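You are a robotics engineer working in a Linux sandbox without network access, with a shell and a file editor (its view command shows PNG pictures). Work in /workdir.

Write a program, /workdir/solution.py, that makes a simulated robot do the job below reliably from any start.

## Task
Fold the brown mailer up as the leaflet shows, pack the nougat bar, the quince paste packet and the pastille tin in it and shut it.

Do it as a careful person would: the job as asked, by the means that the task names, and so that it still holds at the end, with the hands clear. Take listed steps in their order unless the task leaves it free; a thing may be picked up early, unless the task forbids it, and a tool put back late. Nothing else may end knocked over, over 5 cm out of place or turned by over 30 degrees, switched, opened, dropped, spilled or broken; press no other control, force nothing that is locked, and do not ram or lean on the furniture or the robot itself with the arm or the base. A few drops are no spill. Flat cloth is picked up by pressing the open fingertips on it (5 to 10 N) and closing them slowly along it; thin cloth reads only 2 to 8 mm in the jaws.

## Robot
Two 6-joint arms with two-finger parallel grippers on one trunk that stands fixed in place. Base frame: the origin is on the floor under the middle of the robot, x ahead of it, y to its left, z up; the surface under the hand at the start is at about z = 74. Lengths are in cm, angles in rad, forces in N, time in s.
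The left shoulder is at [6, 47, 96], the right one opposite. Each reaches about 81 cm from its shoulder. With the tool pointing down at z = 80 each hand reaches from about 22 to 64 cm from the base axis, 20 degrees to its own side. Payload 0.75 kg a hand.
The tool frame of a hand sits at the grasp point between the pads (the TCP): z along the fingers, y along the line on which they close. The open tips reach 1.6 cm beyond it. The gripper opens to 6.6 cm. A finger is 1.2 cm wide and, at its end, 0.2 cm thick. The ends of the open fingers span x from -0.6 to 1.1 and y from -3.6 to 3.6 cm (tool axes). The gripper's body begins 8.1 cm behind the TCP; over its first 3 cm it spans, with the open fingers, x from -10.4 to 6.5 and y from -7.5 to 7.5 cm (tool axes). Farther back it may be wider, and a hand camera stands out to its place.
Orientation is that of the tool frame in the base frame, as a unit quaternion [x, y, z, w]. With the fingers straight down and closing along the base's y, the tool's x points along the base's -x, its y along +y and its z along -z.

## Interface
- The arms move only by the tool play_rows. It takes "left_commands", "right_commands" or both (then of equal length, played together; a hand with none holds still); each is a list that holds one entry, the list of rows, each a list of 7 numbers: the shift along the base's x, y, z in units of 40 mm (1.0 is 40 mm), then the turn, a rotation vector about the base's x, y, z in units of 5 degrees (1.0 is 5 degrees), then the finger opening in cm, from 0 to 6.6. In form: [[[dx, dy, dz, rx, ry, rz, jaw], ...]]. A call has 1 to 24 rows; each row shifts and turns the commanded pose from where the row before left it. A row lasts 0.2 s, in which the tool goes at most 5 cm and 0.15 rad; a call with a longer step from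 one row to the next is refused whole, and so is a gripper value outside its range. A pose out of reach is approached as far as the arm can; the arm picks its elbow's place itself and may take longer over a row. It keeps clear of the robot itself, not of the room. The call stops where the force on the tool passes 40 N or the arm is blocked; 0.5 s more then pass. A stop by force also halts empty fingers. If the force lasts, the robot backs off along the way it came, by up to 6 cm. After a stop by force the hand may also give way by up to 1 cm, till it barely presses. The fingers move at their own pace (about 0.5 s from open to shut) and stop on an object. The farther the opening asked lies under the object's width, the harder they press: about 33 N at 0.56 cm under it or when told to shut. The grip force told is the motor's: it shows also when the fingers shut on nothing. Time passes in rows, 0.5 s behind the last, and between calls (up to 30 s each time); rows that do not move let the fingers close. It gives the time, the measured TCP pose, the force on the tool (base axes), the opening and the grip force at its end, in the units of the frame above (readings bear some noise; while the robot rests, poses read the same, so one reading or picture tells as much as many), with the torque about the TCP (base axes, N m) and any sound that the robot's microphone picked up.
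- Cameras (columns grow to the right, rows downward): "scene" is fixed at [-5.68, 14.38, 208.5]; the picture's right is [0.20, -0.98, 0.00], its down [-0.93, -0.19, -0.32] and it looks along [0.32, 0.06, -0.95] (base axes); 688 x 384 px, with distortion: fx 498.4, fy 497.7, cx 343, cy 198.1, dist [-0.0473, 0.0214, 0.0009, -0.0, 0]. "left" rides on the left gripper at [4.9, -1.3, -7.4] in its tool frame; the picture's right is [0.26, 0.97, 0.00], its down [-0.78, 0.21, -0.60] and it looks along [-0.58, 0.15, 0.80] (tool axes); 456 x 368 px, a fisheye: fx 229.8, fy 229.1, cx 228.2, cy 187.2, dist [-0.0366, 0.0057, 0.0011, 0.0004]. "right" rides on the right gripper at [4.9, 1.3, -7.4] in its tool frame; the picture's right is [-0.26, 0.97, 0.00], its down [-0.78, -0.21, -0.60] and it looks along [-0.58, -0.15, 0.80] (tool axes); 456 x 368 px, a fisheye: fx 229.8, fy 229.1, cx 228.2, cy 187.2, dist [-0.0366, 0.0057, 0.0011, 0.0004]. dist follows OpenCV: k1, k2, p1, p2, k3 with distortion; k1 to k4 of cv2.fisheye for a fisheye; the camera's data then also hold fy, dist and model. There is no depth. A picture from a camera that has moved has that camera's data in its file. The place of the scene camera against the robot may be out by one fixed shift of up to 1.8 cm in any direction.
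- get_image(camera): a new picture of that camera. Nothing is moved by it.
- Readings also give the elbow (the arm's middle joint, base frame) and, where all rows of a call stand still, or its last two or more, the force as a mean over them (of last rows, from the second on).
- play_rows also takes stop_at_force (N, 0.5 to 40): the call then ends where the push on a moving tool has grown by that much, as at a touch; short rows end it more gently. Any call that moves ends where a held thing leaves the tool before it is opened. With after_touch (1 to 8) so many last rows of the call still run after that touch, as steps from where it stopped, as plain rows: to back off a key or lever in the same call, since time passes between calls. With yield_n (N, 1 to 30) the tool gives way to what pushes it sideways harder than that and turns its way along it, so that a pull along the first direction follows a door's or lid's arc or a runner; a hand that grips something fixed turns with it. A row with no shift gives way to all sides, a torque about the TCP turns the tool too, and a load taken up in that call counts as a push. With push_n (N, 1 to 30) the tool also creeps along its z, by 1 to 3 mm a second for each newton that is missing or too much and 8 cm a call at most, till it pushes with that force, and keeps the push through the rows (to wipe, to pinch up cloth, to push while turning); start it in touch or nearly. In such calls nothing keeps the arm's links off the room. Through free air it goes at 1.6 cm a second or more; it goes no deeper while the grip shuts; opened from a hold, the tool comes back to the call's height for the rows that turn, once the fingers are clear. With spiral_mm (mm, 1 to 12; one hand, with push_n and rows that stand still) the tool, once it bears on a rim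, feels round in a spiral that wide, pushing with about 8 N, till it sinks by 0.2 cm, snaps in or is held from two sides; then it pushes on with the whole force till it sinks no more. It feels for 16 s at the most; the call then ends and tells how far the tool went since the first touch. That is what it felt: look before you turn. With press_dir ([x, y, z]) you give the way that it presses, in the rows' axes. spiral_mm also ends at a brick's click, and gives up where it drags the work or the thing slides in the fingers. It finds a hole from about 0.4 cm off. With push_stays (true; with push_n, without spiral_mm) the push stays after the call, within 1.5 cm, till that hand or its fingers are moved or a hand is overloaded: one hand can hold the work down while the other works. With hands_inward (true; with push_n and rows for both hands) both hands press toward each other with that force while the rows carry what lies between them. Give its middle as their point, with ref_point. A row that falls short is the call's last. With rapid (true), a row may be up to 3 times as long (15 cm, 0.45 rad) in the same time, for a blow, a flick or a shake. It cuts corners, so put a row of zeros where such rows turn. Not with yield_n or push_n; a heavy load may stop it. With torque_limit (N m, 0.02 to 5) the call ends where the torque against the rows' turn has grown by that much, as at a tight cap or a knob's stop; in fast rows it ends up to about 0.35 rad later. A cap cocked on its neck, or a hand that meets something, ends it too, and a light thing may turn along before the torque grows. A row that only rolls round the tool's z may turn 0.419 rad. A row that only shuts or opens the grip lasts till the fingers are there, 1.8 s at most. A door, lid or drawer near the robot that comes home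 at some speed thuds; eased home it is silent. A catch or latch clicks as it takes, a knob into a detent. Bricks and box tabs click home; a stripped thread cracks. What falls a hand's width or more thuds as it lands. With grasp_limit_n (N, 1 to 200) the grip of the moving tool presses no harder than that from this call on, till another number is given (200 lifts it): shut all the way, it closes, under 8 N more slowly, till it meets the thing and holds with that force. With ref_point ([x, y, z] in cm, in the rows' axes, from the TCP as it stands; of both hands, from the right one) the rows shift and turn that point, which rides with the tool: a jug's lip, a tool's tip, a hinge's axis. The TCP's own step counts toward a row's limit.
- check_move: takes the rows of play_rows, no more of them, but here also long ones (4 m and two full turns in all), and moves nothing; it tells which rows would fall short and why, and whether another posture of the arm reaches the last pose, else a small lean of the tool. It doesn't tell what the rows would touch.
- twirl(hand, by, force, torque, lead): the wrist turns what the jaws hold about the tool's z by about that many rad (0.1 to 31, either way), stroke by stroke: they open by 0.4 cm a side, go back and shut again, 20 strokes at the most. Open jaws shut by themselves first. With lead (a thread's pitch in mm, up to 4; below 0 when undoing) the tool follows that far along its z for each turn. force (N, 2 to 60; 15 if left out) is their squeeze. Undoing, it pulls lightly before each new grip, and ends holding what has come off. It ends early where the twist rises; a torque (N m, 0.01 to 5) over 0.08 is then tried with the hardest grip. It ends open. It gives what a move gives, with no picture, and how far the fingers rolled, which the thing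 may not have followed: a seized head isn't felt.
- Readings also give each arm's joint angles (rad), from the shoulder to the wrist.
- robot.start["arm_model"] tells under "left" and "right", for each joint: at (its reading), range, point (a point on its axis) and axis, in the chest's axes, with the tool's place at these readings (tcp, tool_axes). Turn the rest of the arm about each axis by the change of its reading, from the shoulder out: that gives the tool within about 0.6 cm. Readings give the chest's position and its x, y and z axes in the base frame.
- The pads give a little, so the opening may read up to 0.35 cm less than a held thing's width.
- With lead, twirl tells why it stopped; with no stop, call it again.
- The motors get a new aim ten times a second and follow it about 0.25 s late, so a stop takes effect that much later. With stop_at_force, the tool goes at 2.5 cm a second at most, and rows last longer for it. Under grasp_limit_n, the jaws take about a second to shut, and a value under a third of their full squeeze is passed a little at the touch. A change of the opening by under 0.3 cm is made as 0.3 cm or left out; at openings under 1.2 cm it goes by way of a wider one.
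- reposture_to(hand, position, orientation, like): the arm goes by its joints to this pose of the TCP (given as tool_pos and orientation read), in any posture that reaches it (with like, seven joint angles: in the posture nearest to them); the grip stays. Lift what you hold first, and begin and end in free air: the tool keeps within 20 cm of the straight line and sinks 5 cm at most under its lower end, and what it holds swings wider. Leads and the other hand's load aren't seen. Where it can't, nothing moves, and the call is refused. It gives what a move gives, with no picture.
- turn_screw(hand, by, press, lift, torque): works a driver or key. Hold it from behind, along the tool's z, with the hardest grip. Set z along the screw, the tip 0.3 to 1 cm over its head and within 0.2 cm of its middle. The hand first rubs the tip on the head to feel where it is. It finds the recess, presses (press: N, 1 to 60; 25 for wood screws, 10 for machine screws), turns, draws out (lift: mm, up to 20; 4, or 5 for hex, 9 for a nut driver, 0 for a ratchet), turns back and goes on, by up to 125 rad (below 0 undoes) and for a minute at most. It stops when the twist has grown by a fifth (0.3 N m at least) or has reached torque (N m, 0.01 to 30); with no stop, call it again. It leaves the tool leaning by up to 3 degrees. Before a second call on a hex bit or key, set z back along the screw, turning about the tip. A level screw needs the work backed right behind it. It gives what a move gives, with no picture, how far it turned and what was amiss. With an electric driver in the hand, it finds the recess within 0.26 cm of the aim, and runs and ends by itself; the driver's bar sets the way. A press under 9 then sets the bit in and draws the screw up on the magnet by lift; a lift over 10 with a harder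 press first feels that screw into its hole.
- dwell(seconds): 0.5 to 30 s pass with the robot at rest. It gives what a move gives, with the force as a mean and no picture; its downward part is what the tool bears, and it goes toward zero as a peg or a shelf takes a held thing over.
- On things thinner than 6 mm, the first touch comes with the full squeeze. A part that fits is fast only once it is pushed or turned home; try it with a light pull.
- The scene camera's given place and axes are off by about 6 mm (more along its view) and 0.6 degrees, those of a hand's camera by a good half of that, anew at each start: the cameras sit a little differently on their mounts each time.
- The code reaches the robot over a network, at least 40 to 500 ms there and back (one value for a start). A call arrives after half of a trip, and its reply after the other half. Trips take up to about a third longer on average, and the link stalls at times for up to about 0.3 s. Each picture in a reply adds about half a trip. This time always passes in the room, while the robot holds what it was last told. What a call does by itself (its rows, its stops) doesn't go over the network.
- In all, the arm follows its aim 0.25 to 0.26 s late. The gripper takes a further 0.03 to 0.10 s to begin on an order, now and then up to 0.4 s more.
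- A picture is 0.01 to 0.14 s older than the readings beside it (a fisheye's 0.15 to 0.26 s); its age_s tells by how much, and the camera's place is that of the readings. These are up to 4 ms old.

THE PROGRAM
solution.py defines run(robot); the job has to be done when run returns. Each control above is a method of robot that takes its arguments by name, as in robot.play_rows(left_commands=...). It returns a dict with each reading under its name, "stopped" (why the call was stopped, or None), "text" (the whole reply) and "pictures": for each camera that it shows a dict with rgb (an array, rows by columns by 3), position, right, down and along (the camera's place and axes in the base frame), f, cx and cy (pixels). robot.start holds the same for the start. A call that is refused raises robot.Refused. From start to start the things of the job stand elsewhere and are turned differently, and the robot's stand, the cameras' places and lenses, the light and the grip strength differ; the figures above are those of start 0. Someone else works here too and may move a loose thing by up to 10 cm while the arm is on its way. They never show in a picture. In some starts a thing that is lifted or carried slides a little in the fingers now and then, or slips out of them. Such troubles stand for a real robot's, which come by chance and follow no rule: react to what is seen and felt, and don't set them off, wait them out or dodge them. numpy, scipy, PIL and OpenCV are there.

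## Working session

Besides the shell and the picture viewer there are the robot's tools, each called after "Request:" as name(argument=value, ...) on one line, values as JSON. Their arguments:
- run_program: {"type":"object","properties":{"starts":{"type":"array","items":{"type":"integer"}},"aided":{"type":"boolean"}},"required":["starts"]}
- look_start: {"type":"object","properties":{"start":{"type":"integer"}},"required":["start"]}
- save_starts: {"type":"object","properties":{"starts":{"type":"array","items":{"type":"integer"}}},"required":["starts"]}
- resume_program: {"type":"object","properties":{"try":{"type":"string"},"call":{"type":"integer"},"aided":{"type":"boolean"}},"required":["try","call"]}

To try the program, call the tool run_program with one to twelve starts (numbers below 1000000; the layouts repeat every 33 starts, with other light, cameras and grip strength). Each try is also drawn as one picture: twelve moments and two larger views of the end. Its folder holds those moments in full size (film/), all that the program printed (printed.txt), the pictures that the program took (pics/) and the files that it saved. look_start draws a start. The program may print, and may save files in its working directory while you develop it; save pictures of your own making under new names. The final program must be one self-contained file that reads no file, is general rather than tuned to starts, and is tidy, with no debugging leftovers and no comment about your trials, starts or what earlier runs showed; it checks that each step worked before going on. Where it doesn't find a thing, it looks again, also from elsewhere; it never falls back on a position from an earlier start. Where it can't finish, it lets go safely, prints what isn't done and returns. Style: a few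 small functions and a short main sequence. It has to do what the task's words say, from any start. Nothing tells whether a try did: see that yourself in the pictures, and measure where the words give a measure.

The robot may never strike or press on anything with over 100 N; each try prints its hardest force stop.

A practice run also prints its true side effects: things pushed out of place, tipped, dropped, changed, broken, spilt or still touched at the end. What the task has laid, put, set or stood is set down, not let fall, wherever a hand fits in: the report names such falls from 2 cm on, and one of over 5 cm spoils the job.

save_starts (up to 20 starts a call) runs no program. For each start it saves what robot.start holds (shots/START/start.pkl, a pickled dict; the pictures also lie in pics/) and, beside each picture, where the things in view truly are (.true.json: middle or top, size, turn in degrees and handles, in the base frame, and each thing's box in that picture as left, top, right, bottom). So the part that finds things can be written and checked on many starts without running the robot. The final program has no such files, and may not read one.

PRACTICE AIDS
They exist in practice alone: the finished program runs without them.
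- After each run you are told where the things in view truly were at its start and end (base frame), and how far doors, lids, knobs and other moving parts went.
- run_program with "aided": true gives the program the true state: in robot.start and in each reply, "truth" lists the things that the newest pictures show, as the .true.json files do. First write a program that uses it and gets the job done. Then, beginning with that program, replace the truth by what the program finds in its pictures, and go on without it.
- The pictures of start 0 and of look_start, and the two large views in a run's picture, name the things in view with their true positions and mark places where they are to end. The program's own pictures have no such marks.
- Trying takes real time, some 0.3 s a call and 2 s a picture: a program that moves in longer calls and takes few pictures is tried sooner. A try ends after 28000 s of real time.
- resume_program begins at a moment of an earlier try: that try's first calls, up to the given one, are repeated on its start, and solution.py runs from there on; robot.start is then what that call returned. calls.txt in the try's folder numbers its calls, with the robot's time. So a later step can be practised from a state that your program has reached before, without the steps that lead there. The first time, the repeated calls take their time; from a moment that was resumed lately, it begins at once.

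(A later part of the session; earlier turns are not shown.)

```bash
cd /workdir; cat motion.py; cat dev.py exp.py mk.py lg.sh
```

```text
import re
from collections import namedtuple
from contextlib import suppress
from itertools import zip_longest

import numpy as np
import cv2
from scipy.optimize import least_squares
from scipy.spatial.transform import Rotation as Rot

X, Y, Z = np.eye(3)
HANDS = ('left', 'right')
JOINTS = [0, 1, 3, 4, 5, 6]                 # the readings list one joint that is fixed
TIP = np.array([0.4, 0.0, 1.55])            # middle of the fingers' ends, in tool axes
SLACK = np.array([0.003, 0.016, 0.008, 0.002, 0.005, 0.002])   # lag of each joint by friction, rad
STIFF = np.array([350, 265, 227, 60, 60, 30]) * 100            # of each joint, N cm per rad
BULK = np.array([(-0.8, 7.5, -9.7), (-0.8, -7.5, -9.7), (-10.8, 0, -9.7), (6.1, 0, -9.7)])   # the gripper's body, from TIP


class Failed(Exception):
    pass


def unit(v):
    return np.asarray(v, float) / np.linalg.norm(v)


def turn(axis, deg):
    return cv2.Rodrigues(unit(axis) * np.radians(deg))[0]


def frame(z, y):
    z = unit(z)
    y = unit(y - z * np.dot(y, z))
    return np.column_stack([np.cross(y, z), y, z])


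def rotvec(R):
    return Rot.from_matrix(R).as_rotvec()


class Arm:
    """Kinematics of one arm, and what it was last told."""

    def __init__(self, start, hand):
        model, chest = start['arm_model'][hand], np.array(start['chest position'])
        self.q0 = np.array(model['at'])[JOINTS]
        self.range = np.array(model['range'])[JOINTS]
        self.points = np.array(model['point'])[JOINTS] + chest
        self.axes = np.array([unit(model['axis'][j]) for j in JOINTS])
        self.cross = [np.cross(np.eye(3), a) for a in self.axes]
        self.R0 = Rot.from_matrix(np.array(model['tool_axes']).T).as_matrix()
        self.tip0 = np.array(model['tcp']) + chest + self.R0 @ TIP
        self.hand = hand
        self.zero = np.zeros(6)             # true joint angles less their readings
        self.caution = 0                    # cm more to keep off the stand, once the arm has been stopped there
        self.read(start)
        self.forget()

    def read(self, reply):
        R = Rot.from_quat(reply[self.hand + '_orientation']).as_matrix()
        q = np.array(reply[self.hand + '_joint angles'])[JOINTS]
        self.q = self.ik(reply[self.hand + '_tool_pos'] + R @ TIP, R, q)[0] if abs(q[4]) > 0.3 else q
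        self.opening = reply[self.hand + '_opening']
        self.force = np.array(reply[self.hand + '_force'])

    def fk(self, q):
        R, t, points, axes = np.eye(3), np.zeros(3), [], []
        for a, K, p, d in zip(self.axes, self.cross, self.points, q - self.q0):
            points.append(R @ p + t)
            axes.append(R @ a)
            step = np.eye(3) + np.sin(d) * K + (1 - np.cos(d)) * K @ K
            t, R = t + R @ (p - step @ p), R @ step
        tip, axes = R @ self.tip0 + t, np.array(axes)
        return tip, R @ self.R0, np.vstack([np.cross(axes, tip - np.array(points)).T, axes.T])

    def ik(self, tip, R, q):
        for _ in range(60):
            p, S, J = self.fk(q)
            miss = np.r_[tip - p, 20 * rotvec(R @ S.T)]
            if np.abs(miss).max() < 2e-3:
                break
            J[3:] *= 20
            d = np.linalg.solve(J.T @ J + 0.05 * np.eye(6), J.T @ miss)
            q = q + d * min(1, 0.3 / np.abs(d).max())
        return q, np.abs(miss).max()

    def posture(self, tip, R):
        """Joint angles for a pose, with the wrist bent the usual way; None if it is out of reach."""
        for roll, spin in ((0, 0), (0, 2), (0, -2), (1.5, -1), (-1.5, 1)):
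            q, miss = self.ik(tip, R, np.array([0.8 if self.hand == 'right' else -0.8, 0.5, 1.3, roll, 1.2, spin]))
            if q[4] < 0:
                q = q * [1, 1, 1, 1, -1, 1] + [0, 0, 0, np.pi, 0, np.pi]
            q = (q + np.pi) % (2 * np.pi) - np.pi
            if miss < 0.1 and self.allows(q, 0.03):
                return q
        return None

    def fits(self, tip, R):
        """Whether a pose is within reach, off the wrist's dead point and clear of the robot's stand."""
        if any(x - self.caution < (20 if abs(y) > 33 else 17.5 if z < 85 else 14.5) for x, y, z in tip + BULK @ R.T):
            return False
        q = self.posture(tip, R)
        return q is not None and q[4] > 0.25 and self.allows(q, 0.07)

    def allows(self, q, margin=0):
        return np.all(q - self.zero > self.range[:, 0] + margin) and np.all(q - self.zero < self.range[:, 1] - margin)

    def pose(self):
        return self.fk(self.q + self.zero)[:2]

    def forget(self):
        """Take the command to lie where the arm is, as it does at the start and after a stop."""
        self.told = self.goal = self.turned = self.q    # the command, the same less friction, and where it last turned
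        self.way = np.zeros(6)
        self.aim = (*self.pose(), min(6.6, self.opening), np.zeros(3))

    def settle(self):
        """In free air the readings tell where the command lies."""
        sliding = np.abs(self.goal - self.turned) > 0.01
        self.told = self.q + np.where(sliding, SLACK * self.way, np.clip(self.told - self.q, -SLACK, SLACK))
        self.goal = self.q

    def solve(self, poses):
        """Joint readings for these true poses, plus what the soft joints give under each push."""
        q, goals = self.q + self.zero, []
        for tip, R, _, push in poses:
            q, miss = self.ik(tip, R, q)
            if miss > 0.3 or not self.allows(q):
                raise Failed(f'the {self.hand} hand cannot reach {np.round(tip)}')
            goals.append(q - self.zero + push @ self.fk(q)[2][:3] / STIFF)
        return goals

    def rows(self, goals, poses):
        """Rows that lead the rubbing joints through these goals."""
        rows, (p0, R0, _) = [], self.fk(self.told)
        for goal, pose in zip(goals, poses):
            change = goal - self.goal
            moved = (np.abs(change) > 0.003) | (change * self.way > 0)
            self.turned = np.where(moved & (change * self.way <= 0), self.goal, self.turned)
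            self.way, self.goal = np.where(moved, np.sign(change), self.way), np.where(moved, goal, self.goal)
            self.told, self.aim = goal + SLACK * self.way, pose
            p, R, _ = self.fk(self.told)
            shift, spin = (p - R @ TIP) - (p0 - R0 @ TIP), rotvec(R @ R0.T)
            cut = min(1, 4.9 / (np.linalg.norm(shift) + 1e-9), 0.148 / (np.linalg.norm(spin) + 1e-9))
            rows.append([float(v) for v in (*shift * cut / 4, *np.degrees(spin) * cut / 5, np.clip(pose[2], 0, 6.6))])
            R1 = Rot.from_rotvec(spin * cut).as_matrix() @ R0
            p0, R0 = p0 - R0 @ TIP + shift * cut + R1 @ TIP, R1
        self.told = self.ik(p0, R0, self.told)[0]
        return rows


def spread(paths, step, angle):
    """Cut the hands' paths into common steps."""
    n = max(map(len, paths.values()))
    paths = {h: p + [p[-1]] * (n - len(p)) for h, p in paths.items()}
    out = {h: [] for h in paths}
    for k in range(1, n):
        legs = {h: (p[k - 1], p[k], rotvec(p[k][1] @ p[k - 1][1].T)) for h, p in paths.items()}
        size = max(max(np.linalg.norm(b[0] - a[0]) / step, np.linalg.norm(w) / angle, np.linalg.norm(b[3] - a[3]) / 6)
                   for a, b, w in legs.values())
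        for t in np.linspace(0, 1, 1 + max(1, int(size + 0.999)))[1:]:
            for h, (a, b, w) in legs.items():
                tip, jaw, push = (a[i] + (b[i] - a[i]) * t for i in (0, 2, 3))
                out[h].append((tip, Rot.from_rotvec(w * t).as_matrix() @ a[1], jaw, push))
    return out


class Body:
    """Both arms, moved by the true poses of their fingertips."""

    def __init__(self, robot):
        self.robot = robot
        self.arm = {h: Arm(robot.start, h) for h in HANDS}
        self.heard = ''

    def note(self, reply):
        for hand, arm in self.arm.items():
            arm.read(reply)
            if re.search(hand + " hand out of reach.*robot's body", reply['text']):
                arm.caution = min(3, arm.caution + 1)
        self.heard += reply['text']

    def move(self, paths, step=2.5, angle=0.11, rest=0, free=False, may_stop=False, **options):
        """Take each hand through its waypoints (tip, R, jaw, push); None or a missing item stays as it was."""
        full = {h: [self.arm[h].aim] for h in paths}
        for h, path in paths.items():
            for point in path:
                full[h].append(tuple(a if b is None else b for a, b in zip_longest(full[h][-1], point)))
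        poses = {h: p + p[-1:] * rest for h, p in spread(full, step, angle).items()}
        goals = {h: self.arm[h].solve(p) for h, p in poses.items()}
        k = 0
        while k < len(next(iter(poses.values()))):
            rows = {h + '_commands': [self.arm[h].rows(goals[h][k:k + 24], poses[h][k:k + 24])] for h in paths}
            reply = self.robot.play_rows(**rows, **options)
            self.note(reply)
            stop = reply['stopped'] or 'out of reach' * ('out of reach' in reply['text'])
            if stop:
                self.regain(paths, HANDS if reply['stopped'] else paths)
            if stop: print('  STOP', stop[:90])  #dev
            if slip := re.search(r'row (\d+).*left the tool', stop):    # card slides through the fingers all the time
                k += int(slip[1])
            elif not stop:
                k += 24
            elif may_stop:
                return
            else:
                raise Failed(f'a move was stopped: {stop}')
        for h in paths if free else ():
            self.arm[h].settle()

    def regain(self, moving, cancelled):
        """A stop cancels the commands of both hands: give an idle hand its push back."""
        pushes = {h: [self.arm[h].aim] for h in cancelled if h not in moving and self.arm[h].aim[3].any()}
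        for hand in cancelled:
            self.arm[hand].forget()
        if pushes:
            self.move(pushes, may_stop=True)

    def grip(self, hand, jaw, **options):
        """Move the fingers alone. With the wrist bent under a load the robot reports a stop, which does no harm."""
        self.move({hand: [(None, None, jaw)]}, may_stop=True, **options)
        self.arm[hand].aim = (*self.arm[hand].aim[:2], jaw, self.arm[hand].aim[3])

    def travel(self, paths, **options):
        """A quick move through free air."""
        self.move({h: self.swing(h, *path[0][:3]) + path[1:] for h, path in paths.items()},
                  step=4, angle=0.14, rest=1, free=True, **options)

    def swing(self, hand, tip, R, jaw):
        """Waypoints to a pose by way of the joints, so that the wrist turns the way it can."""
        arm = self.arm[hand]
        q0, q1 = arm.q + arm.zero, arm.posture(tip, R)
        if q1 is None:
            raise Failed(f'the {hand} hand cannot reach {np.round(tip)}')
        path = []
        for t in np.linspace(0, 1, int(np.abs(q1 - q0).max() / 0.1) + 2)[1:]:
            p, S, _ = arm.fk(q0 + t * (q1 - q0))
            path.append((np.r_[p[:2], max(p[2], arm.aim[0][2] * (1 - t) + tip[2] * t)], S, jaw))
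        return path
import builtins, pickle, copy, base64, zlib
np.set_printoptions(suppress=True,precision=2,linewidth=200)
LOCAL='PAR' in globals()
LOG=open('log.txt','w')
def print(*a):
    builtins.print(*a,file=LOG,flush=True)
    if globals().get('ECHO'): builtins.print(*a)
SHORT={'front':'F','back':'B','lid':'lid','tuck':'tuck'}
for s_,S_ in (('left','L'),('right','R')):
    for a_,b_ in (('outer','o'),('top','t'),('inner','i'),('front ear','fe'),('back ear','be'),('wing','w')): SHORT[s_+' '+a_]=S_+b_
def crease_name(n): return n[13:].replace('wall top','top').replace(' wall','').replace(' flap','').replace('lid wing','wing')
class Proxy:
    def __init__(s,r,b): s.r,s.b=r,b
    def __getattr__(s,k): return getattr(s.r,k)
    def get_image(s,camera): rep=s.r.get_image(camera=camera); s.b.calls+=1; s.b.take(rep); return rep
def devify(Base):
  class Dev(Base):
    def __init__(s,robot):
        s.truth={}; s.fresh=set(); s.t=0; s.calls=0; s.shots=[]; s.looks=[]; s.lags=[]; s.marks={}; s.stops=0; s.take(robot.start); s.model={k:robot.start.get(k) for k in robot.start if k not in('pictures','truth')}; super().__init__(Proxy(robot,s))
    def take(s,rep):
        s.fresh=set()
        for t in rep.get('truth',[]) or []: s.truth[t['name']]=t; s.fresh.add(t['name'])
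    def note(s,rep):
        super().note(rep); s.last={k:np.array(v) for k,v in rep.items() if k.endswith('torque')}; s.take(rep); s.t=rep['time_s']; s.calls+=1
        x=[l for l in rep['text'].split('\n') if l and not l.startswith(('left_','right_','chest','time_s','left joints','right joints','stopped','stops so far','left hand out','right hand out','scene','picture'))]
        if x: print('TEXT',x)
        if 'out of reach' in rep['text']: print('TEXT',[l for l in rep['text'].split('\n') if 'out of reach' in l])
    def move(s,paths,**k):
        t0={h:s.arm[h].told for h in paths}; free=k.pop('free',False); super().move(paths,**k)
        for h in paths if free else ():
            a=s.arm[h]; t=a.told; d=dict(h=h,t=s.t,q=a.q,told=t,way=a.way,run=a.goal-a.turned); a.settle(); s.lags.append({**d,'new':a.told})
    def ang(s): return {crease_name(n):t['now'] for n,t in s.truth.items() if 'now' in t}
    def pose(s): m=s.truth.get('brown mailer'); return np.array([*m['centre'][:2],74,m['yaw']]) if m else s.x['pose']
    def aim(s,hand): return (s.arm[hand].aim[0]-s.x['pose'][:3])@s.axes(hand)
    def view(s,c):
        v=super().view(c)
        if not LOCAL:
            s.shots.append(dict(cam=c,pic={**v.data,'rgb':cv2.imencode('.png',np.asarray(v.data['rgb']))[1]},q=getattr(v,'q',None),opening=getattr(v,'opening',None),x=dict(s.x),ang=s.ang(),fresh={crease_name(n) for n in s.fresh},truth=dict(s.truth),t=s.t,tag=getattr(s,'tag','')))
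        return v
    def mark(s,name):
        d={k:v for k,v in s.__dict__.items() if k not in('robot','arm','shots','marks','lags','looks')}; d['heard']=''; d['site']=d['site'] and tuple(d['site'])
        s.marks[name]=copy.deepcopy(dict(job=d,arm={h:a.__dict__ for h,a in s.arm.items()})); print('==',name,s.calls,round(s.t))
        if LOCAL: s.robot.store(name,s.marks[name])
    @classmethod
    def restore(cls,robot,mark):
        s=cls.__new__(cls); s.__dict__.update(mark['job']); s.robot=Proxy(robot,s); s.shots=[]; s.looks=[]; s.lags=[]; s.marks={}; s.arm={}; s.stops=0; s.site=s.site and Site(*s.site)
        for h,d in mark['arm'].items(): s.arm[h]=Arm.__new__(Arm); s.arm[h].__dict__.update(d); 'goal' in d or s.arm[h].forget()
        return s
    def dump(s): pickle.dump(dict(model=s.model,shots=s.shots,lags=s.lags,looks=s.looks),open('views.pkl','wb')); pickle.dump(s.marks,open('marks.pkl','wb'))
    def state(s):
        m=s.truth.get('brown mailer')
        if not m: return ''
        d=(s.x['pose']-s.pose()-s.bias)[[0,1,3]]; out=[]; said=s.__dict__.setdefault('said',{})
        for n,t in s.truth.items():
            if 'now' in t and abs(t['now']-said.get(n,0))>2.5: said[n]=t['now']; out.append(f"{SHORT[crease_name(n)]}={t['now']:.0f}")
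        return (f"box{d.round(1)}" if (abs(d)>[.35,.35,1.5]).any() else '')+('t%.0f '%m['tilt'] if m['tilt']>1.5 else ' ')+' '.join(out)
    def show(s,tag,h,snap=True,peek=False,**kw):
        a=s.arm[h]; s.tag=tag
        if peek and not LOCAL: s.view('scene')
        e=s.at(h)-s.aim(h); F=a.force@s.axes(h); print(tag,h[0],*(['e',e.round(1)] if abs(e).max()>.35 else []),*(['F',F.round()] if abs(F).max()>13 else []),s.state())
        if snap and LOCAL: s.robot.snap(tag,**kw)
  return Dev
def play(Job,robot,STEPS):
    R=globals().get('RESUME') if LOCAL or robot.start['time_s']>1 else None; names=[n for n,_ in STEPS]; last=globals().get('LAST') or names[-1]
    b=Job.restore(robot,R[1]) if R else Job(robot)
    try:
        for name,step in STEPS[names.index(R[0]) if R else 0:names.index(last)+1]: b.mark(name); step(b)
        b.mark((names+['last'])[names.index(last)+1])
        print('DONE',{SHORT[k]:v for k,v in b.ang().items()})
    except Failed as e: print('FAILED',e); b.show('failed','right',peek=True); b.back_off()
    except Exception:
        import traceback; print(traceback.format_exc())
    finally: print('time',b.t); b.dump()
class Job(devify(Hands)):
    bias=np.zeros(4); seed=0; said={}
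    def look(s,*cams,now={},**kw):
        k=len(s.shots); prior=dict(s.x); t=None
        try: super().look(*cams,now=now,**kw)
        except Failed: print('  NOLOOK'); raise
        finally:
            if not LOCAL: s.looks.append(dict(shots=list(range(k,len(s.shots))),prior=prior,now=now,bias=s.bias,t=s.t,pose=s.pose(),ang=s.ang(),post=dict(s.x)))
        d=(s.x['pose']-s.pose()-s.bias)[[0,1,3]]; A=s.ang()
        off={SHORT[k]:f'{s.x[k]:.0f}/{A[k]:.0f}' for k in A if abs(s.x[k]-A[k])>(6 if k in now or abs(A[k])>25 else 10) and not(k.split()[0] in s.latched and 'wing' not in k) and (k in now or abs(s.x[k]-prior[k])>.1 or abs(A[k]-s.__dict__.setdefault('told',{}).get(k,999))>4)}; s.__dict__.setdefault('told',{}).update({k:A[k] for k in A if SHORT[k] in off})
        if not A: print('  saw',s.x['pose'][[0,1,3]].round(1),*(f'{SHORT[k]}={s.x[k]:.0f}' for k in CREASES if abs(s.x[k]-prior[k])>3))
        elif off or (abs(d)>(.5,.5,2)).any(): print('  MISLOOK',d.round(1),*(f'{k}={v}' for k,v in off.items()))
    def calibrate(b):
        V=super().calibrate(); b.bias = b.x['pose'] - b.pose(); print('calib', b.x['pose'], b.bias, np.degrees(b.x['left joints']), np.degrees(b.x['right joints'])); return V
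    def state_of(s,tag,h,peek=False):
        s.said={k:v for k,v in s.said.items() if h+' wall top' not in k and h+' inner' not in k}; s.show(f'{tag} {s.arm[h].opening} z{s.at(h)[2]:.1f}',h,peek,peek)
    def log(s,tag,hand,edge,out,snap=False):
        a=s.arm[hand]; R=s.axes(hand).T@a.pose()[1]; y=R[:,1]*np.sign(R[:,1]@out); o=s.at(hand)+y*a.opening/2-edge
        print('  ',tag,'jaw',a.opening,'out %.2f z %.2f'%(o@out,o[2]),'F',(a.force@s.axes(hand)).round(),s.state())
        if snap and LOCAL: s.robot.snap(tag)
STEPS=list(zip('place sides front back right left pack flaps shut'.split(),STAGES.values()))
def run(robot): play(Job,robot,STEPS)
if LOCAL: leaflet_side=lambda *a:'right' if robot_start%33 in(1,4,10,30) else 'left'
"""python mk.py [RUN STEP] [to=STEP] [NAME=val]: write solution.py (dev build), to be resumed from that run's mark"""
import sys,pickle,base64,zlib
a=[x for x in sys.argv[1:] if '=' not in x]; kw=dict(x.split('=') for x in sys.argv[1:] if '=' in x)
name=kw.pop('as',a[1] if a else None)
src='\n\n'.join(open(p).read() for p in open('parts').read().split())+f"\nLAST={kw.pop('to',None)!r}\n"+''.join(f'{k}={v}\n' for k,v in kw.items())
if a:
    m=pickle.load(open(f'runs/{a[0]}/marks.pkl','rb'))[a[1]]; print('resume at call',m['job']['calls'],'t',m['job']['t'])
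    src+=f"RESUME={name!r},pickle.loads(zlib.decompress(base64.b64decode({base64.b64encode(zlib.compress(pickle.dumps(m)))!r})))\n"
open('solution.py','w').write(src)
#!/bin/bash
d=${1:-$(ls -d runs/* | tail -1)}; echo $d; cut -c1-${2:-170} $d/log.txt | grep -v "^dragged\|  look"
```

```bash
cd /workdir; cat vision.py
```

```text
TABLE = 74.0
CARD = 0.27
THICK = 1.6                                 # of all three goods
GOODS = {                                   # length, width, range of hue, least saturation
    'pastille tin': (7.2, 4.8, (240, 290), 0.22),
    'quince paste packet': (8.5, 4.5, (5, 29), 0.36),
    'nougat bar': (11, 3.6, (40, 66), 0.45)}
CELL = 0.2
GRID = np.stack(np.meshgrid(np.arange(6, 86, CELL), np.arange(-64, 72, CELL), [0.0]), -1)[:, :, 0]


def panels():
    """The blank's panels as (parent, outline), in cm with u to the right and v toward the lid.

    Outlines run anticlockwise and begin with their crease."""
    found = {
        'base': (None, [(-9.33, -5.65), (9.33, -5.65), (9.33, 5.65), (-9.33, 5.65)]),
        'front': ('base', [(9, -5.65), (-9, -5.65), (-9, -12.1), (9, -12.1)]),
        'back': ('base', [(-9, 5.65), (9, 5.65), (9, 12.14), (-9, 12.14)]),
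        'lid': ('back', [(-8.25, 12.14), (8.25, 12.14), (8.25, 23.1), (-8.25, 23.1)]),
        'tuck': ('lid', [(-7.85, 23.1), (7.85, 23.1), (7.75, 27.6), (7.1, 28.7), (5.9, 29.15), (-5.9, 29.15),
                         (-7.1, 28.7), (-7.75, 27.6)])}
    ear = [(9, 12.0), (9, 6.0), (14.35, 6.05), (14.35, 10.35), (12.2, 11.7)]
    half = {
        'outer': ('base', [(9.33, 5.8), (9.33, -5.8), (15.84, -5.8), (15.84, 5.8)]),
        'top': ('outer', [(15.84, 5.45), (15.84, -5.45), (16.5, -5.45), (16.5, 5.45)]),
        'inner': ('top', [(16.5, 5.4), (16.5, -5.4), (22.92, -5.1), (22.92, 5.1)]),
        'front ear': ('front', [(u, -v) for u, v in ear[1::-1] + ear[:1:-1]]),
        'back ear': ('back', ear),
        'wing': ('lid', [(8.25, 22.65), (8.25, 12.55), (9.5, 12.7), (10.6, 13.3), (11.9, 14.3), (13, 15.7),
                         (13.9, 17.1), (13.9, 20.6)])}
    for name, (parent, outline) in half.items():
        mirrored = [(-u, v) for u, v in outline[1::-1] + outline[:1:-1]]
        for side, points in (('right ', outline), ('left ', mirrored)):
            found[side + name] = (side + parent if parent in half else parent, points)
    return {name: (parent, np.array(points, float)) for name, (parent, points) in found.items()}


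PANELS = panels()
CREASES = list(PANELS)[1:]


def rim(outline, gap=0.5):
    """Points along an outline, with the outward normal at each."""
    points, normals = [], []
    for a, b in zip(outline, np.roll(outline, -1, 0)):
        n = max(1, int(np.linalg.norm(b - a) / gap))
        t = unit(b - a)
        points += [(*(a + (b - a) * (k + 0.5) / n), 0) for k in range(n)]
        normals += [(t[1], -t[0], 0)] * n
    return np.array(points), np.array(normals)


RIMS = {name: rim(outline) for name, (_, outline) in PANELS.items()}
CUTS = {name: points[normals @ normals[0] < 0.9] + Z * CARD / 2 for name, (points, normals) in RIMS.items()}
BORDERS = {name: np.vstack([np.linspace((*a, CARD / 2), (*b, CARD / 2), 1 + int(np.linalg.norm(b - a) / 4), False)
                            for a, b in zip(outline, np.roll(outline, -1, 0))]) for name, (_, outline) in PANELS.items()}


def fold(x):
    """Where each panel lies, as (R, t) for points of the flat blank, given the pose and the creases in x."""
    u, v, z, yaw = x['pose']
    place = {'base': (turn(Z, yaw), np.array([u, v, z]))}
    for name in CREASES:
        parent, outline = PANELS[name]
        R, t = place[parent]
        hinge, bend = np.array([*outline[0], CARD / 2]), turn([*(outline[1] - outline[0]), 0], x[name])
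        place[name] = R @ bend, t + R @ (hinge - bend @ hinge)
    return place


def cast(place, eye, points):
    """The first panel on the way from the eye to each point: how far (1 is at the point), and its normal."""
    near, normal = np.full(len(points), np.inf), np.zeros((len(points), 3))
    for name, (R, t) in place.items():
        outline = PANELS[name][1]
        origin, rays = (eye - t) @ R, (points - eye) @ R
        far = (CARD / 2 - origin[2]) / (rays[:, 2] + 1e-12)
        hits = origin[:2] + rays[:, :2] * far[:, None]
        edges = np.roll(outline, -1, 0) - outline
        inward = np.c_[-edges[:, 1], edges[:, 0]] / np.linalg.norm(edges, axis=1)[:, None]
        first = np.all(hits @ inward.T > (outline * inward).sum(1) - 0.12, axis=1) & (far > 0) & (far < near)
        near[first], normal[first] = far[first], R[:, 2]
    return near, normal


def grey(picture):
    """The colour that grey things have in this camera."""
    pixels = np.asarray(picture['rgb'], np.float32)[::3, ::3].reshape(-1, 3)
    pixels = pixels[(pixels.min(1) > 45) & (pixels.max(1) < 250)]
    tints, tint = np.log(pixels / pixels[:, 1:2]), np.zeros(3, np.float32)
    for width in (0.25, 0.15, 0.1, 0.06, 0.06):
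        tint = np.median(tints[np.abs(tints - tint).max(1) < width], 0)
    return np.exp(tint)


class View:
    """One picture, with the readings that place its camera."""

    def __init__(self, name, picture, arm=None, tint=1):
        self.name, self.data, self.arm = name, picture, arm
        self.at = np.array(picture['position'], float)
        self.axes = np.array([picture[k] for k in ('right', 'down', 'along')], float).T
        self.rgb = cv2.GaussianBlur(np.asarray(picture['rgb'], np.float32) / tint, (0, 0), 0.7)
        self.light = self.rgb.mean(-1)
        self.warm = (self.rgb[..., 0] - self.rgb[..., 2]) / (self.rgb.sum(-1) + 15)
        if arm:
            self.q, self.opening = arm.q, arm.opening
            tip, R, _ = arm.fk(arm.q)
            self.at, self.axes = (self.at - tip) @ R, R.T @ self.axes

    def camera(self, x):
        """The camera's place and axes in the base frame."""
        if not self.arm:
            return self.at + x['scene'][:3], Rot.from_rotvec(x['scene'][3:]).as_matrix() @ self.axes
        tip, R, _ = self.arm.fk(self.q + x[self.name + ' joints'])
        return tip + R @ (self.at + x[self.name + ' mount']), R @ self.axes

    def project(self, camera, points):
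        a, b, depth = np.moveaxis((points - camera[0]) @ camera[1], -1, 0)
        k = self.data['dist']
        if self.data['model'] == 'fisheye':
            r = np.hypot(a, b) + 1e-9
            t = np.arctan2(r, depth)
            scale = t * np.polyval([k[3], k[2], k[1], k[0], 1], t * t) / r
            a, b = a * scale, b * scale
        else:
            a, b = a / depth, b / depth
            r2 = a * a + b * b
            scale = np.polyval([k[4], k[1], k[0], 1], r2)
            a, b = (a * scale + 2 * k[2] * a * b + k[3] * (r2 + 2 * a * a),
                    b * scale + 2 * k[3] * a * b + k[2] * (r2 + 2 * b * b))
        return np.stack([a * self.data['f'] + self.data['cx'], b * self.data['fy'] + self.data['cy']], -1)

    def overhead(self, x, z):
        """Hue, saturation and value of the level z, on the cells of GRID; black where it is out of sight."""
        camera, points = self.camera(x), GRID + z * Z
        pixels = self.project(camera, points).astype(np.float32)
        sight = points - camera[0]
        pixels[sight @ camera[1][:, 2] < 0.5 * np.linalg.norm(sight, axis=-1)] = -9
        return cv2.cvtColor(cv2.remap(self.rgb / 255, pixels, None, cv2.INTER_LINEAR), cv2.COLOR_RGB2HSV)

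    def across(self, camera, points, along, outward):
        """The pixels of points on an edge, and the edge's outward normal in the picture."""
        pixels = self.project(camera, points)
        t = self.project(camera, points + 0.05 * along) - pixels
        normal = t[:, ::-1] * [1, -1] / (np.linalg.norm(t, axis=1)[:, None] + 1e-9)
        out = ((self.project(camera, points + 0.05 * outward) - pixels) * normal).sum(1)
        return pixels, normal * np.where(out < 0, -1, 1)[:, None]

    def profiles(self, image, pixels, normal, reach):
        """The image just inside and just outside of each place up to `reach` pixels across an edge."""
        steps = np.arange(-reach - 1.5, reach + 1.6, 0.5)
        grid = (pixels[:, None] + normal[:, None] * steps[:, None]).astype(np.float32)
        values = cv2.remap(image, grid[..., 0], grid[..., 1], cv2.INTER_LINEAR)
        return steps[3:-3], values[:, :-6], values[:, 6:]


def find_good(view, x, name):
    """A good's middle, its turn, and by how much its outline is off the true size; None if it doesn't show."""
    length, width, hues, least = GOODS[name]
    masks = [cv2.morphologyEx(cv2.inRange(view.overhead(x, z), (hues[0], least, 0.12), (hues[1], 1, 2)),
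                              cv2.MORPH_CLOSE, np.ones((5, 5))) for z in (TABLE, TABLE + THICK)]
    mask = cv2.morphologyEx(masks[0] & masks[1], cv2.MORPH_OPEN, np.ones((4, 4)))
    found = []
    for outline in cv2.findContours(mask, cv2.RETR_EXTERNAL, cv2.CHAIN_APPROX_SIMPLE)[0]:
        middle, size, yaw = cv2.minAreaRect(outline)
        off = CELL * (np.sort(size) + 1) - (width, length)
        if cv2.contourArea(outline) * CELL ** 2 > 0.25 * length * width and off.max() < 2.5:
            found.append((GRID[0, 0] + CELL * np.array([*middle, 0]), yaw + 90 * (size[1] > size[0]), np.abs(off).max()))
    return min(found, key=lambda f: f[2], default=None)


def brown(view, x):
    """A vote for each cell of GRID: 1 where the view shows card, -1 where it shows something else that is bright."""
    hue, saturation, value = np.moveaxis(view.overhead(x, TABLE), -1, 0)
    return (value > 0.22) * np.where((abs(hue - 34) < 7) & (abs(saturation - 0.36) < 0.15), 1, -1.0 * (value > 0.33))


def leaflet_side(views, x):
    """The side on which the leaflet stands, told by its drawings of brown card."""
    far = (GRID[..., 0] > 56) & (np.linalg.norm(GRID[..., :2] - x['pose'][:2], axis=-1) > 32)
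    drawn = np.zeros(far.shape, np.uint8)
    for view in views:
        drawn |= cv2.morphologyEx(np.uint8(far & (brown(view, x) > 0)), cv2.MORPH_OPEN, np.ones((5, 5)))
        if drawn.sum() * CELL ** 2 > 40:
            return 'left' if np.median(GRID[drawn > 0, 1]) > 5 else 'right'
    raise Failed('the leaflet is not to be seen')


def find_blank(views, x):
    """The pose at which the flat blank covers the most brown and the least bare table."""
    votes = sum(brown(view, x) for view in views)
    votes, cell, best = cv2.resize(np.float32(votes), None, fx=0.25, fy=0.25, interpolation=cv2.INTER_AREA), 4 * CELL, []
    for yaw in range(-180, 180, 4):
        stamp = np.zeros((81, 81), np.float32)
        for _, outline in PANELS.values():
            cv2.fillConvexPoly(stamp, np.int32(np.round(outline @ turn(Z, yaw)[:2, :2].T / cell + 40)), 1)
        _, score, _, cells = cv2.minMaxLoc(cv2.filter2D(votes, -1, stamp, borderType=cv2.BORDER_CONSTANT))
        best.append((score, *(GRID[0, 0, :2] + cell * (np.array(cells) + 0.375)), TABLE, yaw))
    return np.array(max(best)[1:])


def finger_edges(opening):
    """Points on the outline of the two fingers' ends from TIP, the way along it and the way out of it."""
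    found = []
    for s in (-1, 1):
        near, far = (np.array([x, s * (opening / 2 - 0.07), 1.35]) - TIP for x in (0.98, -0.04))
        for p, along, out, span in ((far, near - far, (0, -s, 1), np.linspace(0.2, 0.8, 7)),
                                    (near, (0.18, s * 0.5, -1), (1, s, 0), np.linspace(0.3, 3, 9)),
                                    (far, (-0.35, s * 0.09, -1), (-1, -s, 0), np.linspace(0.3, 3, 9))):
            found += [(p + np.array(along) * t, along, out) for t in span]
    return np.array(found, float).transpose(1, 0, 2)


def camera_mount(views):
    """How far a hand's camera sits off its stated place, from where the open fingers show."""
    shift = np.zeros(3)
    for reach in (24, 16, 10, 5, 3):
        found = []
        for view in views:
            points, along, out = finger_edges(view.opening)
            pixels, normal = view.across((view.at + shift, view.axes), points, along, out)
            steps, inside, outside = view.profiles(view.light, pixels, normal, reach)
            step = (outside - inside) / (outside + inside + 60)
            good = step.max(1) > 0.05
            found.append((view, points[good], (pixels + normal * steps[step.argmax(1), None])[good], normal[good]))

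        def misses(s):
            return np.concatenate([((v.project((v.at + s, v.axes), p) - seen) * n).sum(1) for v, p, seen, n in found] + [s])
        shift = least_squares(misses, shift, loss='cauchy', f_scale=max(0.6, reach / 5)).x
    return shift


def card_edges(view, x, reach, names=PANELS):
    """Match the panels' edges that should show with steps of colour or shade in the picture.

    Gives for each edge point its panel, its place on the blank, the matched pixel, the normal there and a weight."""
    place, camera = fold(x), view.camera(x)
    which = np.concatenate([[list(PANELS).index(n)] * len(RIMS[n][0]) for n in names])
    flat, out = (np.vstack([RIMS[n][k] for n in names]) for k in (0, 1))
    R, t = (np.array([place[n][k] for n in PANELS])[which] for k in (0, 1))
    out, face = np.einsum('nij,nj->ni', R, out), R[:, :, 2]
    sight = np.einsum('nij,nj->ni', R, flat) + t - camera[0]
    flat[:, 2] = CARD * (((sight * out).sum(1) > 0) == ((sight * face).sum(1) < 0))
    points = np.einsum('nij,nj->ni', R, flat) + t
    along, distance = np.cross(face, out), np.linalg.norm(sight, axis=1)
    aside = np.cross(sight, along)
    aside *= (np.sign((aside * out).sum(1)) / np.linalg.norm(aside, axis=1))[:, None]
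    pixels, normal = view.across(camera, points, along, aside)
    behind, other = cast(place, camera[0], points + aside * 0.4)
    hidden = (1 - cast(place, camera[0], points + aside * 0.2)[0]) * distance > 0.8
    free, stepped = np.isinf(behind), np.abs((other * face).sum(1)) < 0.87
    steps, inside, outside = view.profiles(view.warm, pixels, normal, reach)
    _, lit, beyond = view.profiles(view.light, pixels, normal, reach)
    card = (inside > 0.07) & (inside < 0.33) & (lit > 25)
    colour = (inside - outside) / 0.05 * (outside < 0.11) * (beyond > 0.62 * lit)
    shade = np.abs(lit - beyond) / (lit + beyond + 10) / 0.04 * (outside > 0.07) * (outside < 0.33)
    score = np.where(free[:, None], colour, shade) * card
    best = (np.minimum(score, 4 + 0.1 * score) * (1 - 0.3 * (steps / reach) ** 2)).argmax(1)
    shown = ~hidden & (free | stepped) & (view.profiles(view.light, pixels, normal, 0)[1][:, 0] > 12)
    weight = (score[np.arange(len(best)), best] > 1) * np.where(free, 1, 0.4)
    return [a[shown] for a in (which, flat, pixels + normal * steps[best, None], normal, weight)]


def fit(views, x, spread, reaches=(14, 8, 4, 2.5)):
    """Adjust the entries of x that `spread` names, with their uncertainties, till the model lies on the pictures.

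    Gives the new x and the number of edge points that agree with it."""
    sizes = np.cumsum([np.size(x[k]) for k in spread])[:-1]
    scale = np.concatenate([np.broadcast_to(s, np.size(x[k])) for k, s in spread.items()])

    def state(d):
        return {**x, **{k: x[k] + part.reshape(np.shape(x[k])) for k, part in zip(spread, np.split(d * scale, sizes))}}

    def misses(d):
        y = state(d)
        place = fold(y)
        R, t = (np.array([place[n][k] for n in PANELS]) for k in (0, 1))
        return np.concatenate([((view.project(view.camera(y), np.einsum('nij,nj->ni', R[which], flat) + t[which])
                                 - seen) * normal).sum(1) for view, (which, flat, seen, normal, _) in found])

    d = np.zeros(len(scale))
    for reach in reaches:
        found = [(view, card_edges(view, state(d), reach)) for view in views]
        weight = np.concatenate([edges[4] for _, edges in found])
        miss = misses(d)
        J = np.array([(misses(d + step) - miss) / 0.01 for step in np.eye(len(d)) * 0.01]).T
        start, width = d, reach
        for _ in range(12):
            width = max(0.8, reach / 6, width * 0.7)
            trust = 0.15 * weight / (1 + ((miss + J @ (d - start)) / width) ** 2) ** 2 / width
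            d = np.linalg.solve(J.T * trust @ J + np.eye(len(d)), J.T * trust @ (J @ start - miss))
    return state(d), int(((np.abs(misses(d)) < 1.5) & (weight > 0)).sum())


class Evidence:
    """What speaks for card in each pixel of a view, in square cm, and what for a cut edge."""

    def __init__(self, view, x):
        self.view, self.camera = view, view.camera(x)
        hue, shade = cv2.cvtColor(view.rgb, cv2.COLOR_RGB2HSV)[..., 0], np.log(view.light + 15)
        card = (view.warm > 0.07) & (view.warm < 0.3) & (view.light > 20) & (np.abs(hue - 34) < 9)
        usual = np.median(view.light[card] if card.any() else view.light + 1)
        bare = (np.abs(view.warm) < 0.06) * np.clip((view.light / usual - 0.65) / 0.3, 0, 1)
        if view.arm:                        # the fingers may hide card
            points, along, _ = finger_edges(view.opening)
            for k in (7, 32):
                corners = points[[k, k + 9, k + 9, k]] + along[[k, k + 9, k + 9, k]] * [[-0.3], [-0.3], [8], [8]]
                cv2.fillPoly(bare, [np.int32(view.project((view.at + x[view.name + ' mount'], view.axes), corners))], 0)
        self.card = (1.1 * card - 0.1 - 0.7 * bare) * (np.linalg.norm(x['pose'][:3] - self.camera[0]) / view.data['f']) ** 2
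        contrast = np.minimum(np.abs(shade - cv2.GaussianBlur(shade, (0, 0), 2)) / 0.04, 1)
        self.edge = cv2.GaussianBlur(contrast * card * bool(view.arm), (0, 0), 1.4)

    def match(self, outlines, edges):
        mask = np.zeros(self.card.shape, np.uint8)
        pixels = np.clip(self.view.project(self.camera, np.vstack([*outlines, edges])), -900, 1500).astype(np.float32)
        *outlines, edges = np.split(pixels, np.cumsum([len(o) for o in outlines]))
        for outline in outlines:
            cv2.fillPoly(mask, [np.int32(outline * 16)], 1, cv2.LINE_4, 4)
        return (cv2.mean(self.card, mask)[0] * cv2.countNonZero(mask)
                + 1.5 * cv2.remap(self.edge, edges[None], None, cv2.INTER_LINEAR).sum())


def climb(score, x, moves, sizes):
    """Pattern search: make each of the moves, in shrinking sizes, for as long as that raises the score."""
    best = score(x)
    for size in sizes:
        for _ in range(6):
            before = best
            for move in moves:
                for sign in (size, -size):
                    y = {**x, **{k: x[k] + sign * np.array(d) for k, d in move.items()}}
                    if (value := score(y)) > best:
                        x, best = y, value
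                        break
            if best < before + 1:
                break
    return x


def locate(views, x, now, offsets):
    """The mailer's pose and creases, which were x before a step and should be `now` after it, and their support.

    The search begins at each of the offsets from the old pose."""
    evidence = [Evidence(view, x) for view in views]
    fast = [k for h in HANDS if x[h + ' outer'] > 80 and x[h + ' top'] > 45 and h + ' top' not in now
            for k in CREASES if k in ('front', 'back') or h in k and 'wing' not in k]
    loose = [k for k in CREASES if k not in fast and (k in now or abs(x[k]) > 25)]
    now = {k: now[k] for k in loose if k in now}
    slides = [{'pose': d} for d in ((1, 0, 0, 0), (0, 1, 0, 0), (0, 0, 0, 4), (0, 0.5, 0, -4), (0, 0.5, 0, 4))]
    bends = [{k: 8} for k in loose] + [{'back': 8, 'lid': -12}] * ('back' in loose and 'lid' in loose)

    def score(y):
        place = fold(y)
        outlines = [BORDERS[k] @ R.T + t for k, (R, t) in place.items()]
        edges = np.vstack([y['pose'][:3]] + [CUTS[k] @ place[k][0].T + place[k][1] for k in loose if 'ear' in k])
        odd = sum(min(abs(y[k] - x[k]), abs(y[k] - now.get(k, x[k]))) for k in loose)
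        return sum(e.match(outlines, edges) for e in evidence) - 0.15 * odd

    starts = [{**y, 'pose': x['pose'] + d} for y in [{**x, **now}] + [x] * bool(now) for d in offsets]
    y = max((climb(score, y, slides, (4, 2, 1, 0.4)) for y in starts), key=score)
    y = climb(score, y, slides + bends, (1, 0.4))
    for k, hoped in now.items():
        y = max(({**y, k: a} for a in [y[k], hoped, *np.arange(min(x[k], hoped) - 30, max(x[k], hoped) + 20, 4)]), key=score)
    y = climb(score, y, slides + bends, (1, 0.4, 0.2))
    return fit(views, y, {'pose': [0.4, 0.4, 0.001, 1.5], **dict.fromkeys(loose, 2.0)}, (6, 4, 2.5))


def unknown():
    x = {name: 0.0 for name in CREASES}
    for hand in HANDS:
        x.update({hand + ' joints': np.zeros(6), hand + ' mount': np.zeros(3)})
    return {**x, 'scene': np.zeros(6), 'pose': np.array([0, 0, TABLE, 0.0])}
```

```bash
cd /workdir; ./lg.sh runs/043_start16 150 | awk '/== back/{f=1} f' | head -120
```

```text
== back 161 286
-- fold the back wall 0 286
pinch 0.2 r e [-0.4 -0.1  0.1]  Rw=38 F=80
back max r e [-0.4 -0.3  0.3] box[ 0.4 -0.   2.7] B=133 Rw=7 lid=-78
  MISLOOK [ 0.1 -0.1  0.7] Rw=44/2
out r  B=73 Rw=2 lid=-41
== right 183 342
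-- fold the right ears 0 342
steady 0.0 l F [-14.  16.  22.]  
  MISLOOK [ 0.1 -0.1  0.6] Rw=43/2
ear r e [-0.1 -0.5 -0.4]  Rbe=158 B=57
ear r e [ 0.2  0.1 -0.6]  Rbe=83 Rfe=170
out r  Rfe=90
-- raise the right wall 0 379
swung r  Ro=62 Rt=9 Ri=35
pushed r e [ 0.6  0.3 -0.5]  Rbe=90 Ro=91 Rt=1 Ri=21
out r  Rbe=83 Ro=43
-- latch the right wall 0 405
front held r F [ 4. -4. 14.]  F=92
upright l  Rbe=88 B=92 lid=-30 Lw=13
  MISLOOK [ 0.  -0.1  0.5] Lw=0/12
rolled 3.4 z3.1 r  Ro=88 Rt=78 Ri=76 F=88
near 1.32 z3.0 r  Rt=70 Ri=105
wiped 0.92 z2.6 r F [-9.  5. 18.]  Rt=69 Ri=111
turned 1.45 z2.5 r F [ 8. -3. 18.]  Rt=69 Ri=111
off 3.23 z8.6 r e [ 0.5  0.2 -0.8]  Ro=54 Rt=43 Ri=69
pressed 0.0 z6.6 r F [ 5. -1. 23.]  Ro=37 Rt=47 Ri=77
rolled 3.37 z2.7 r e [ 0.   0.  -0.4]  Ro=88 Rt=57 Ri=98
near 1.02 z2.7 r e [-0.   0.1 -0.4]  Rt=65 Ri=115
wiped 0.92 z2.3 r F [-7.  6. 17.]  Rt=66 Ri=114
turned 1.55 z2.2 r F [11. -5. 17.]  Rt=67 Ri=113
off 3.23 z8.6 r e [ 0.2  0.1 -0.8]  Ro=52 Rt=42 Ri=68
pressed 0.0 z6.6 r F [ 6. -3. 24.] box[ 0.4 -0.3  1.5] Rbe=93 Ro=36 Rt=46 Ri=79 Rfe=94
rolled 3.3 z2.8 r  Rbe=89 Ro=88 Rt=57 Ri=100 lid=-27 Rfe=90
near 1.29 z2.7 r e [ 0.   0.2 -0.4]  Rt=65 Ri=115
wiped 0.92 z2.2 r F [-11.   6.  14.]  Rt=66 Ri=114
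turned 1.55 z2.0 r F [ 6. -2. 13.] box[ 0.4 -0.1  0.5] Rt=67 Ri=113
off 3.23 z8.6 r e [ 0.4  0.4 -0.8] box[ 0.4 -0.1  0.5] Ro=53 Rt=42 Ri=70
pressed 0.0 z6.5 r F [ 3. -2. 23.] box[ 0.4 -0.2  0.5] Ro=35 Rt=46 Ri=79
  MISLOOK [0.  0.  0.1] Rbe=127/88 Rt=53/42 Ri=25/68 Rfe=126/90
out r  Ro=40 Rt=42 Ri=68
latch the right wall: not far enough
-- latch the right wall 1 566
rolled 3.27 z2.9 r  Ro=88 Rt=56 Ri=97
near 1.02 z2.8 r  Rt=65 Ri=115
wiped 0.89 z2.6 r F [-6.  3. 19.]  Rt=65 Ri=115
turned 1.49 z2.5 r F [10. -4. 19.]  Rt=66 Ri=114
off 3.23 z8.6 r e [ 0.3  0.3 -0.8]  Ro=57 Rt=43 Ri=71
pressed 0.0 z6.5 r F [ 1. -2. 22.]  Ro=34 Rt=46 Ri=80
rolled 3.23 z2.6 r e [ 0.   0.1 -0.5]  Ro=88 Rt=56 Ri=100
near 1.22 z2.5 r e [ 0.1  0.2 -0.6]  Rt=65 Ri=115
wiped 0.92 z2.0 r e [ 0.   0.2 -0.4] F [-6.  4. 15.]  Rt=65 Ri=115
turned 1.58 z1.8 r e [-0.2  0.2 -0.4] F [ 9. -1. 15.]  Rt=66 Ri=114
off 3.17 z8.3 r e [ 0.1  0.3 -1. ]  Ro=60 Rt=43 Ri=72 F=84
pressed 0.0 z7.1 r e [-0.3 -0.1  0.8] F [-3. -1. 24.]  Ro=52 Rt=38 Ri=82 Rfe=98
rolled 3.5 z2.8 r  Ro=88 Rt=56 Ri=99 Rfe=89
near 1.22 z2.7 r e [ 0.1 -0.  -0.4]  Rt=65 Ri=115
wiped 0.92 z2.2 r F [-4.  2. 16.]  Rt=65 Ri=115
turned 1.55 z2.0 r F [ 9. -3. 16.]  Rt=66 Ri=114
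off 3.2 z8.6 r e [ 0.1  0.2 -0.8]  Ro=52 Rt=42 Ri=69
pressed 0.0 z6.8 r e [ 0.1 -0.2  0.5] F [-0. -3. 21.]  Ro=39 Rt=45 Ri=78 Rfe=94
  MISLOOK [0.  0.  0.7] Rbe=127/88 B=100/92 Rt=61/42 Ri=26/69 lid=-41/-28 Rfe=125/90
out r e [0.1 0.1 0.4]  Rt=42 Ri=69 Rfe=90
latch the right wall: not far enough
-- latch the right wall 2 684
rolled 3.23 z2.6 r e [ 0.1  0.1 -0.5]  Ro=88 Rt=56 Ri=99
near 1.32 z2.7 r e [ 0.2  0.1 -0.4]  Rt=65 Ri=113
wiped 0.89 z2.3 r F [-5.  2. 18.]  Rt=65 Ri=115
turned 1.52 z2.2 r F [11. -2. 18.]  Rt=66 Ri=114
off 3.2 z8.5 r e [ 0.2  0.2 -0.9]  Ro=52 Rt=42 Ri=69
pressed 0.0 z6.8 r e [ 0.  -0.1  0.5] F [-4. -0. 22.]  Ro=42 Rt=45 Ri=77 Rfe=94
rolled 3.33 z2.8 r  Ro=88 Rt=55 Ri=100 Rfe=89
near 1.25 z2.8 r  Rt=64 Ri=115
wiped 0.92 z2.3 r F [-9.  5. 16.]  Rt=65 Ri=115
turned 1.55 z2.1 r F [10. -5. 17.]  Rt=66 Ri=114
off 3.2 z8.6 r e [ 0.4  0.1 -0.7]  Ro=52 Rt=42 Ri=69
pressed 0.0 z6.9 r e [ 0.1 -0.1  0.6] F [-2. -1. 20.]  Ro=42 Rt=45 Ri=77 Rfe=94
rolled 3.27 z2.9 r  Ro=88 Rt=55 Ri=100 Rfe=89
near 1.19 z2.8 r  Rt=64 Ri=115
wiped 0.89 z2.5 r F [-6.  2. 19.]  Rt=65 Ri=115
turned 1.49 z2.4 r F [ 9. -4. 18.]  Rt=66 Ri=114
off 3.17 z8.6 r e [ 0.4  0.1 -0.8]  Ro=52 Rt=42 Ri=69
pressed 0.0 z6.8 r e [-0.1 -0.3  0.5] F [-1. -1. 21.]  Ro=44 Rt=44 Ri=78 Rfe=96
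  MISLOOK [ 0.1 -0.   0.4] Rbe=130/88 B=100/92 Rt=66/42 Ri=26/69 lid=-41/-28 Rfe=125/90
out r  Ri=69 Rfe=90
latch the right wall: not far enough
-- latch the right wall 3 803
rolled 3.37 z2.6 r e [ 0.2  0.2 -0.5]  Ro=88 Rt=57 Ri=99
near 1.25 z2.7 r e [ 0.2  0.2 -0.4]  Rt=65 Ri=115
wiped 0.96 z2.0 r e [ 0.2  0.1 -0.4]  Rt=66 Ri=114
turned 1.62 z1.8 r e [-0.   0.1 -0.4] F [11. -4. 15.]  Rt=67 Ri=113
off 3.17 z8.5 r e [ 0.1  0.5 -0.9]  Ro=58 Rt=43 Ri=71
  STOP stopped in row 5 (right hand): the held thing left the tool; the commanded pose is now the
pressed 0.0 z4.9 r e [ 1.  -0.1 -1.4]  Rbe=83 Ro=18 Rt=49 Ri=88 Rfe=86
rolled 3.37 z2.6 r e [ 0.3  0.2 -0.5]  Rbe=89 Ro=88 Rt=58 Ri=96 Rfe=90 F=88
near 1.06 z2.6 r e [ 0.3  0.1 -0.5]  Rt=64 Ri=116
wiped 0.96 z2.0 r e [ 0.3  0.  -0.4] F [-4.  3. 14.]  Rt=66 Ri=114
turned 1.62 z1.8 r e [ 0.1  0.  -0.4] F [10. -3. 15.]  Rt=72 Ri=108
off 3.2 z8.4 r e [ 0.2  0.3 -1. ] box[-0.4  0.3  0.4] Ro=51 Rt=42 Ri=69 F=82
pressed 0.0 z7.2 r e [-0.1 -0.2  0.9] F [-5. -0. 22.] box[-0.4  0.3 -0.6] Rt=39 Ri=80 Rfe=95
rolled 3.2 z2.7 r e [ 0.3  0.2 -0.4] box[-0.4  0.3  0.4] Ro=89 Rt=58 Ri=96 Rfe=89
near 0.99 z2.7 r e [ 0.2  0.3 -0.4] box[-0.5  0.1  0.4] Rt=64 Ri=116
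wiped 0.92 z2.5 r F [-4.  2. 20.] box[-0.5  0.2  0.4] Rt=65 Ri=115
turned 1.49 z2.4 r F [ 9. -4. 17.] box[-0.5  0.2  0.4] Rt=66 Ri=114
off 3.17 z8.6 r e [ 0.4  0.3 -0.7] box[-0.6  0.3 -0.6] Ro=52 Rt=42 Ri=69
pressed 0.0 z7.2 r e [-0.1 -0.1  0.9] F [-5. -0. 22.] box[-0.6  0.3 -0.6] Rt=39 Ri=80 Rfe=92 Lw=10
  MISLOOK [0.1 0.1 0.1] Rbe=135/88 B=100/92 Rt=66/40 Ri=26/69 lid=-41/-29 Rfe=133/90
out r e [ 0.  -0.   0.4]  Ro=46 Ri=69 Rfe=90
latch the right wall: not far enough
FAILED could not latch the right wall
failed r e [ 0.  -0.   0.4]  
time 928.6
```

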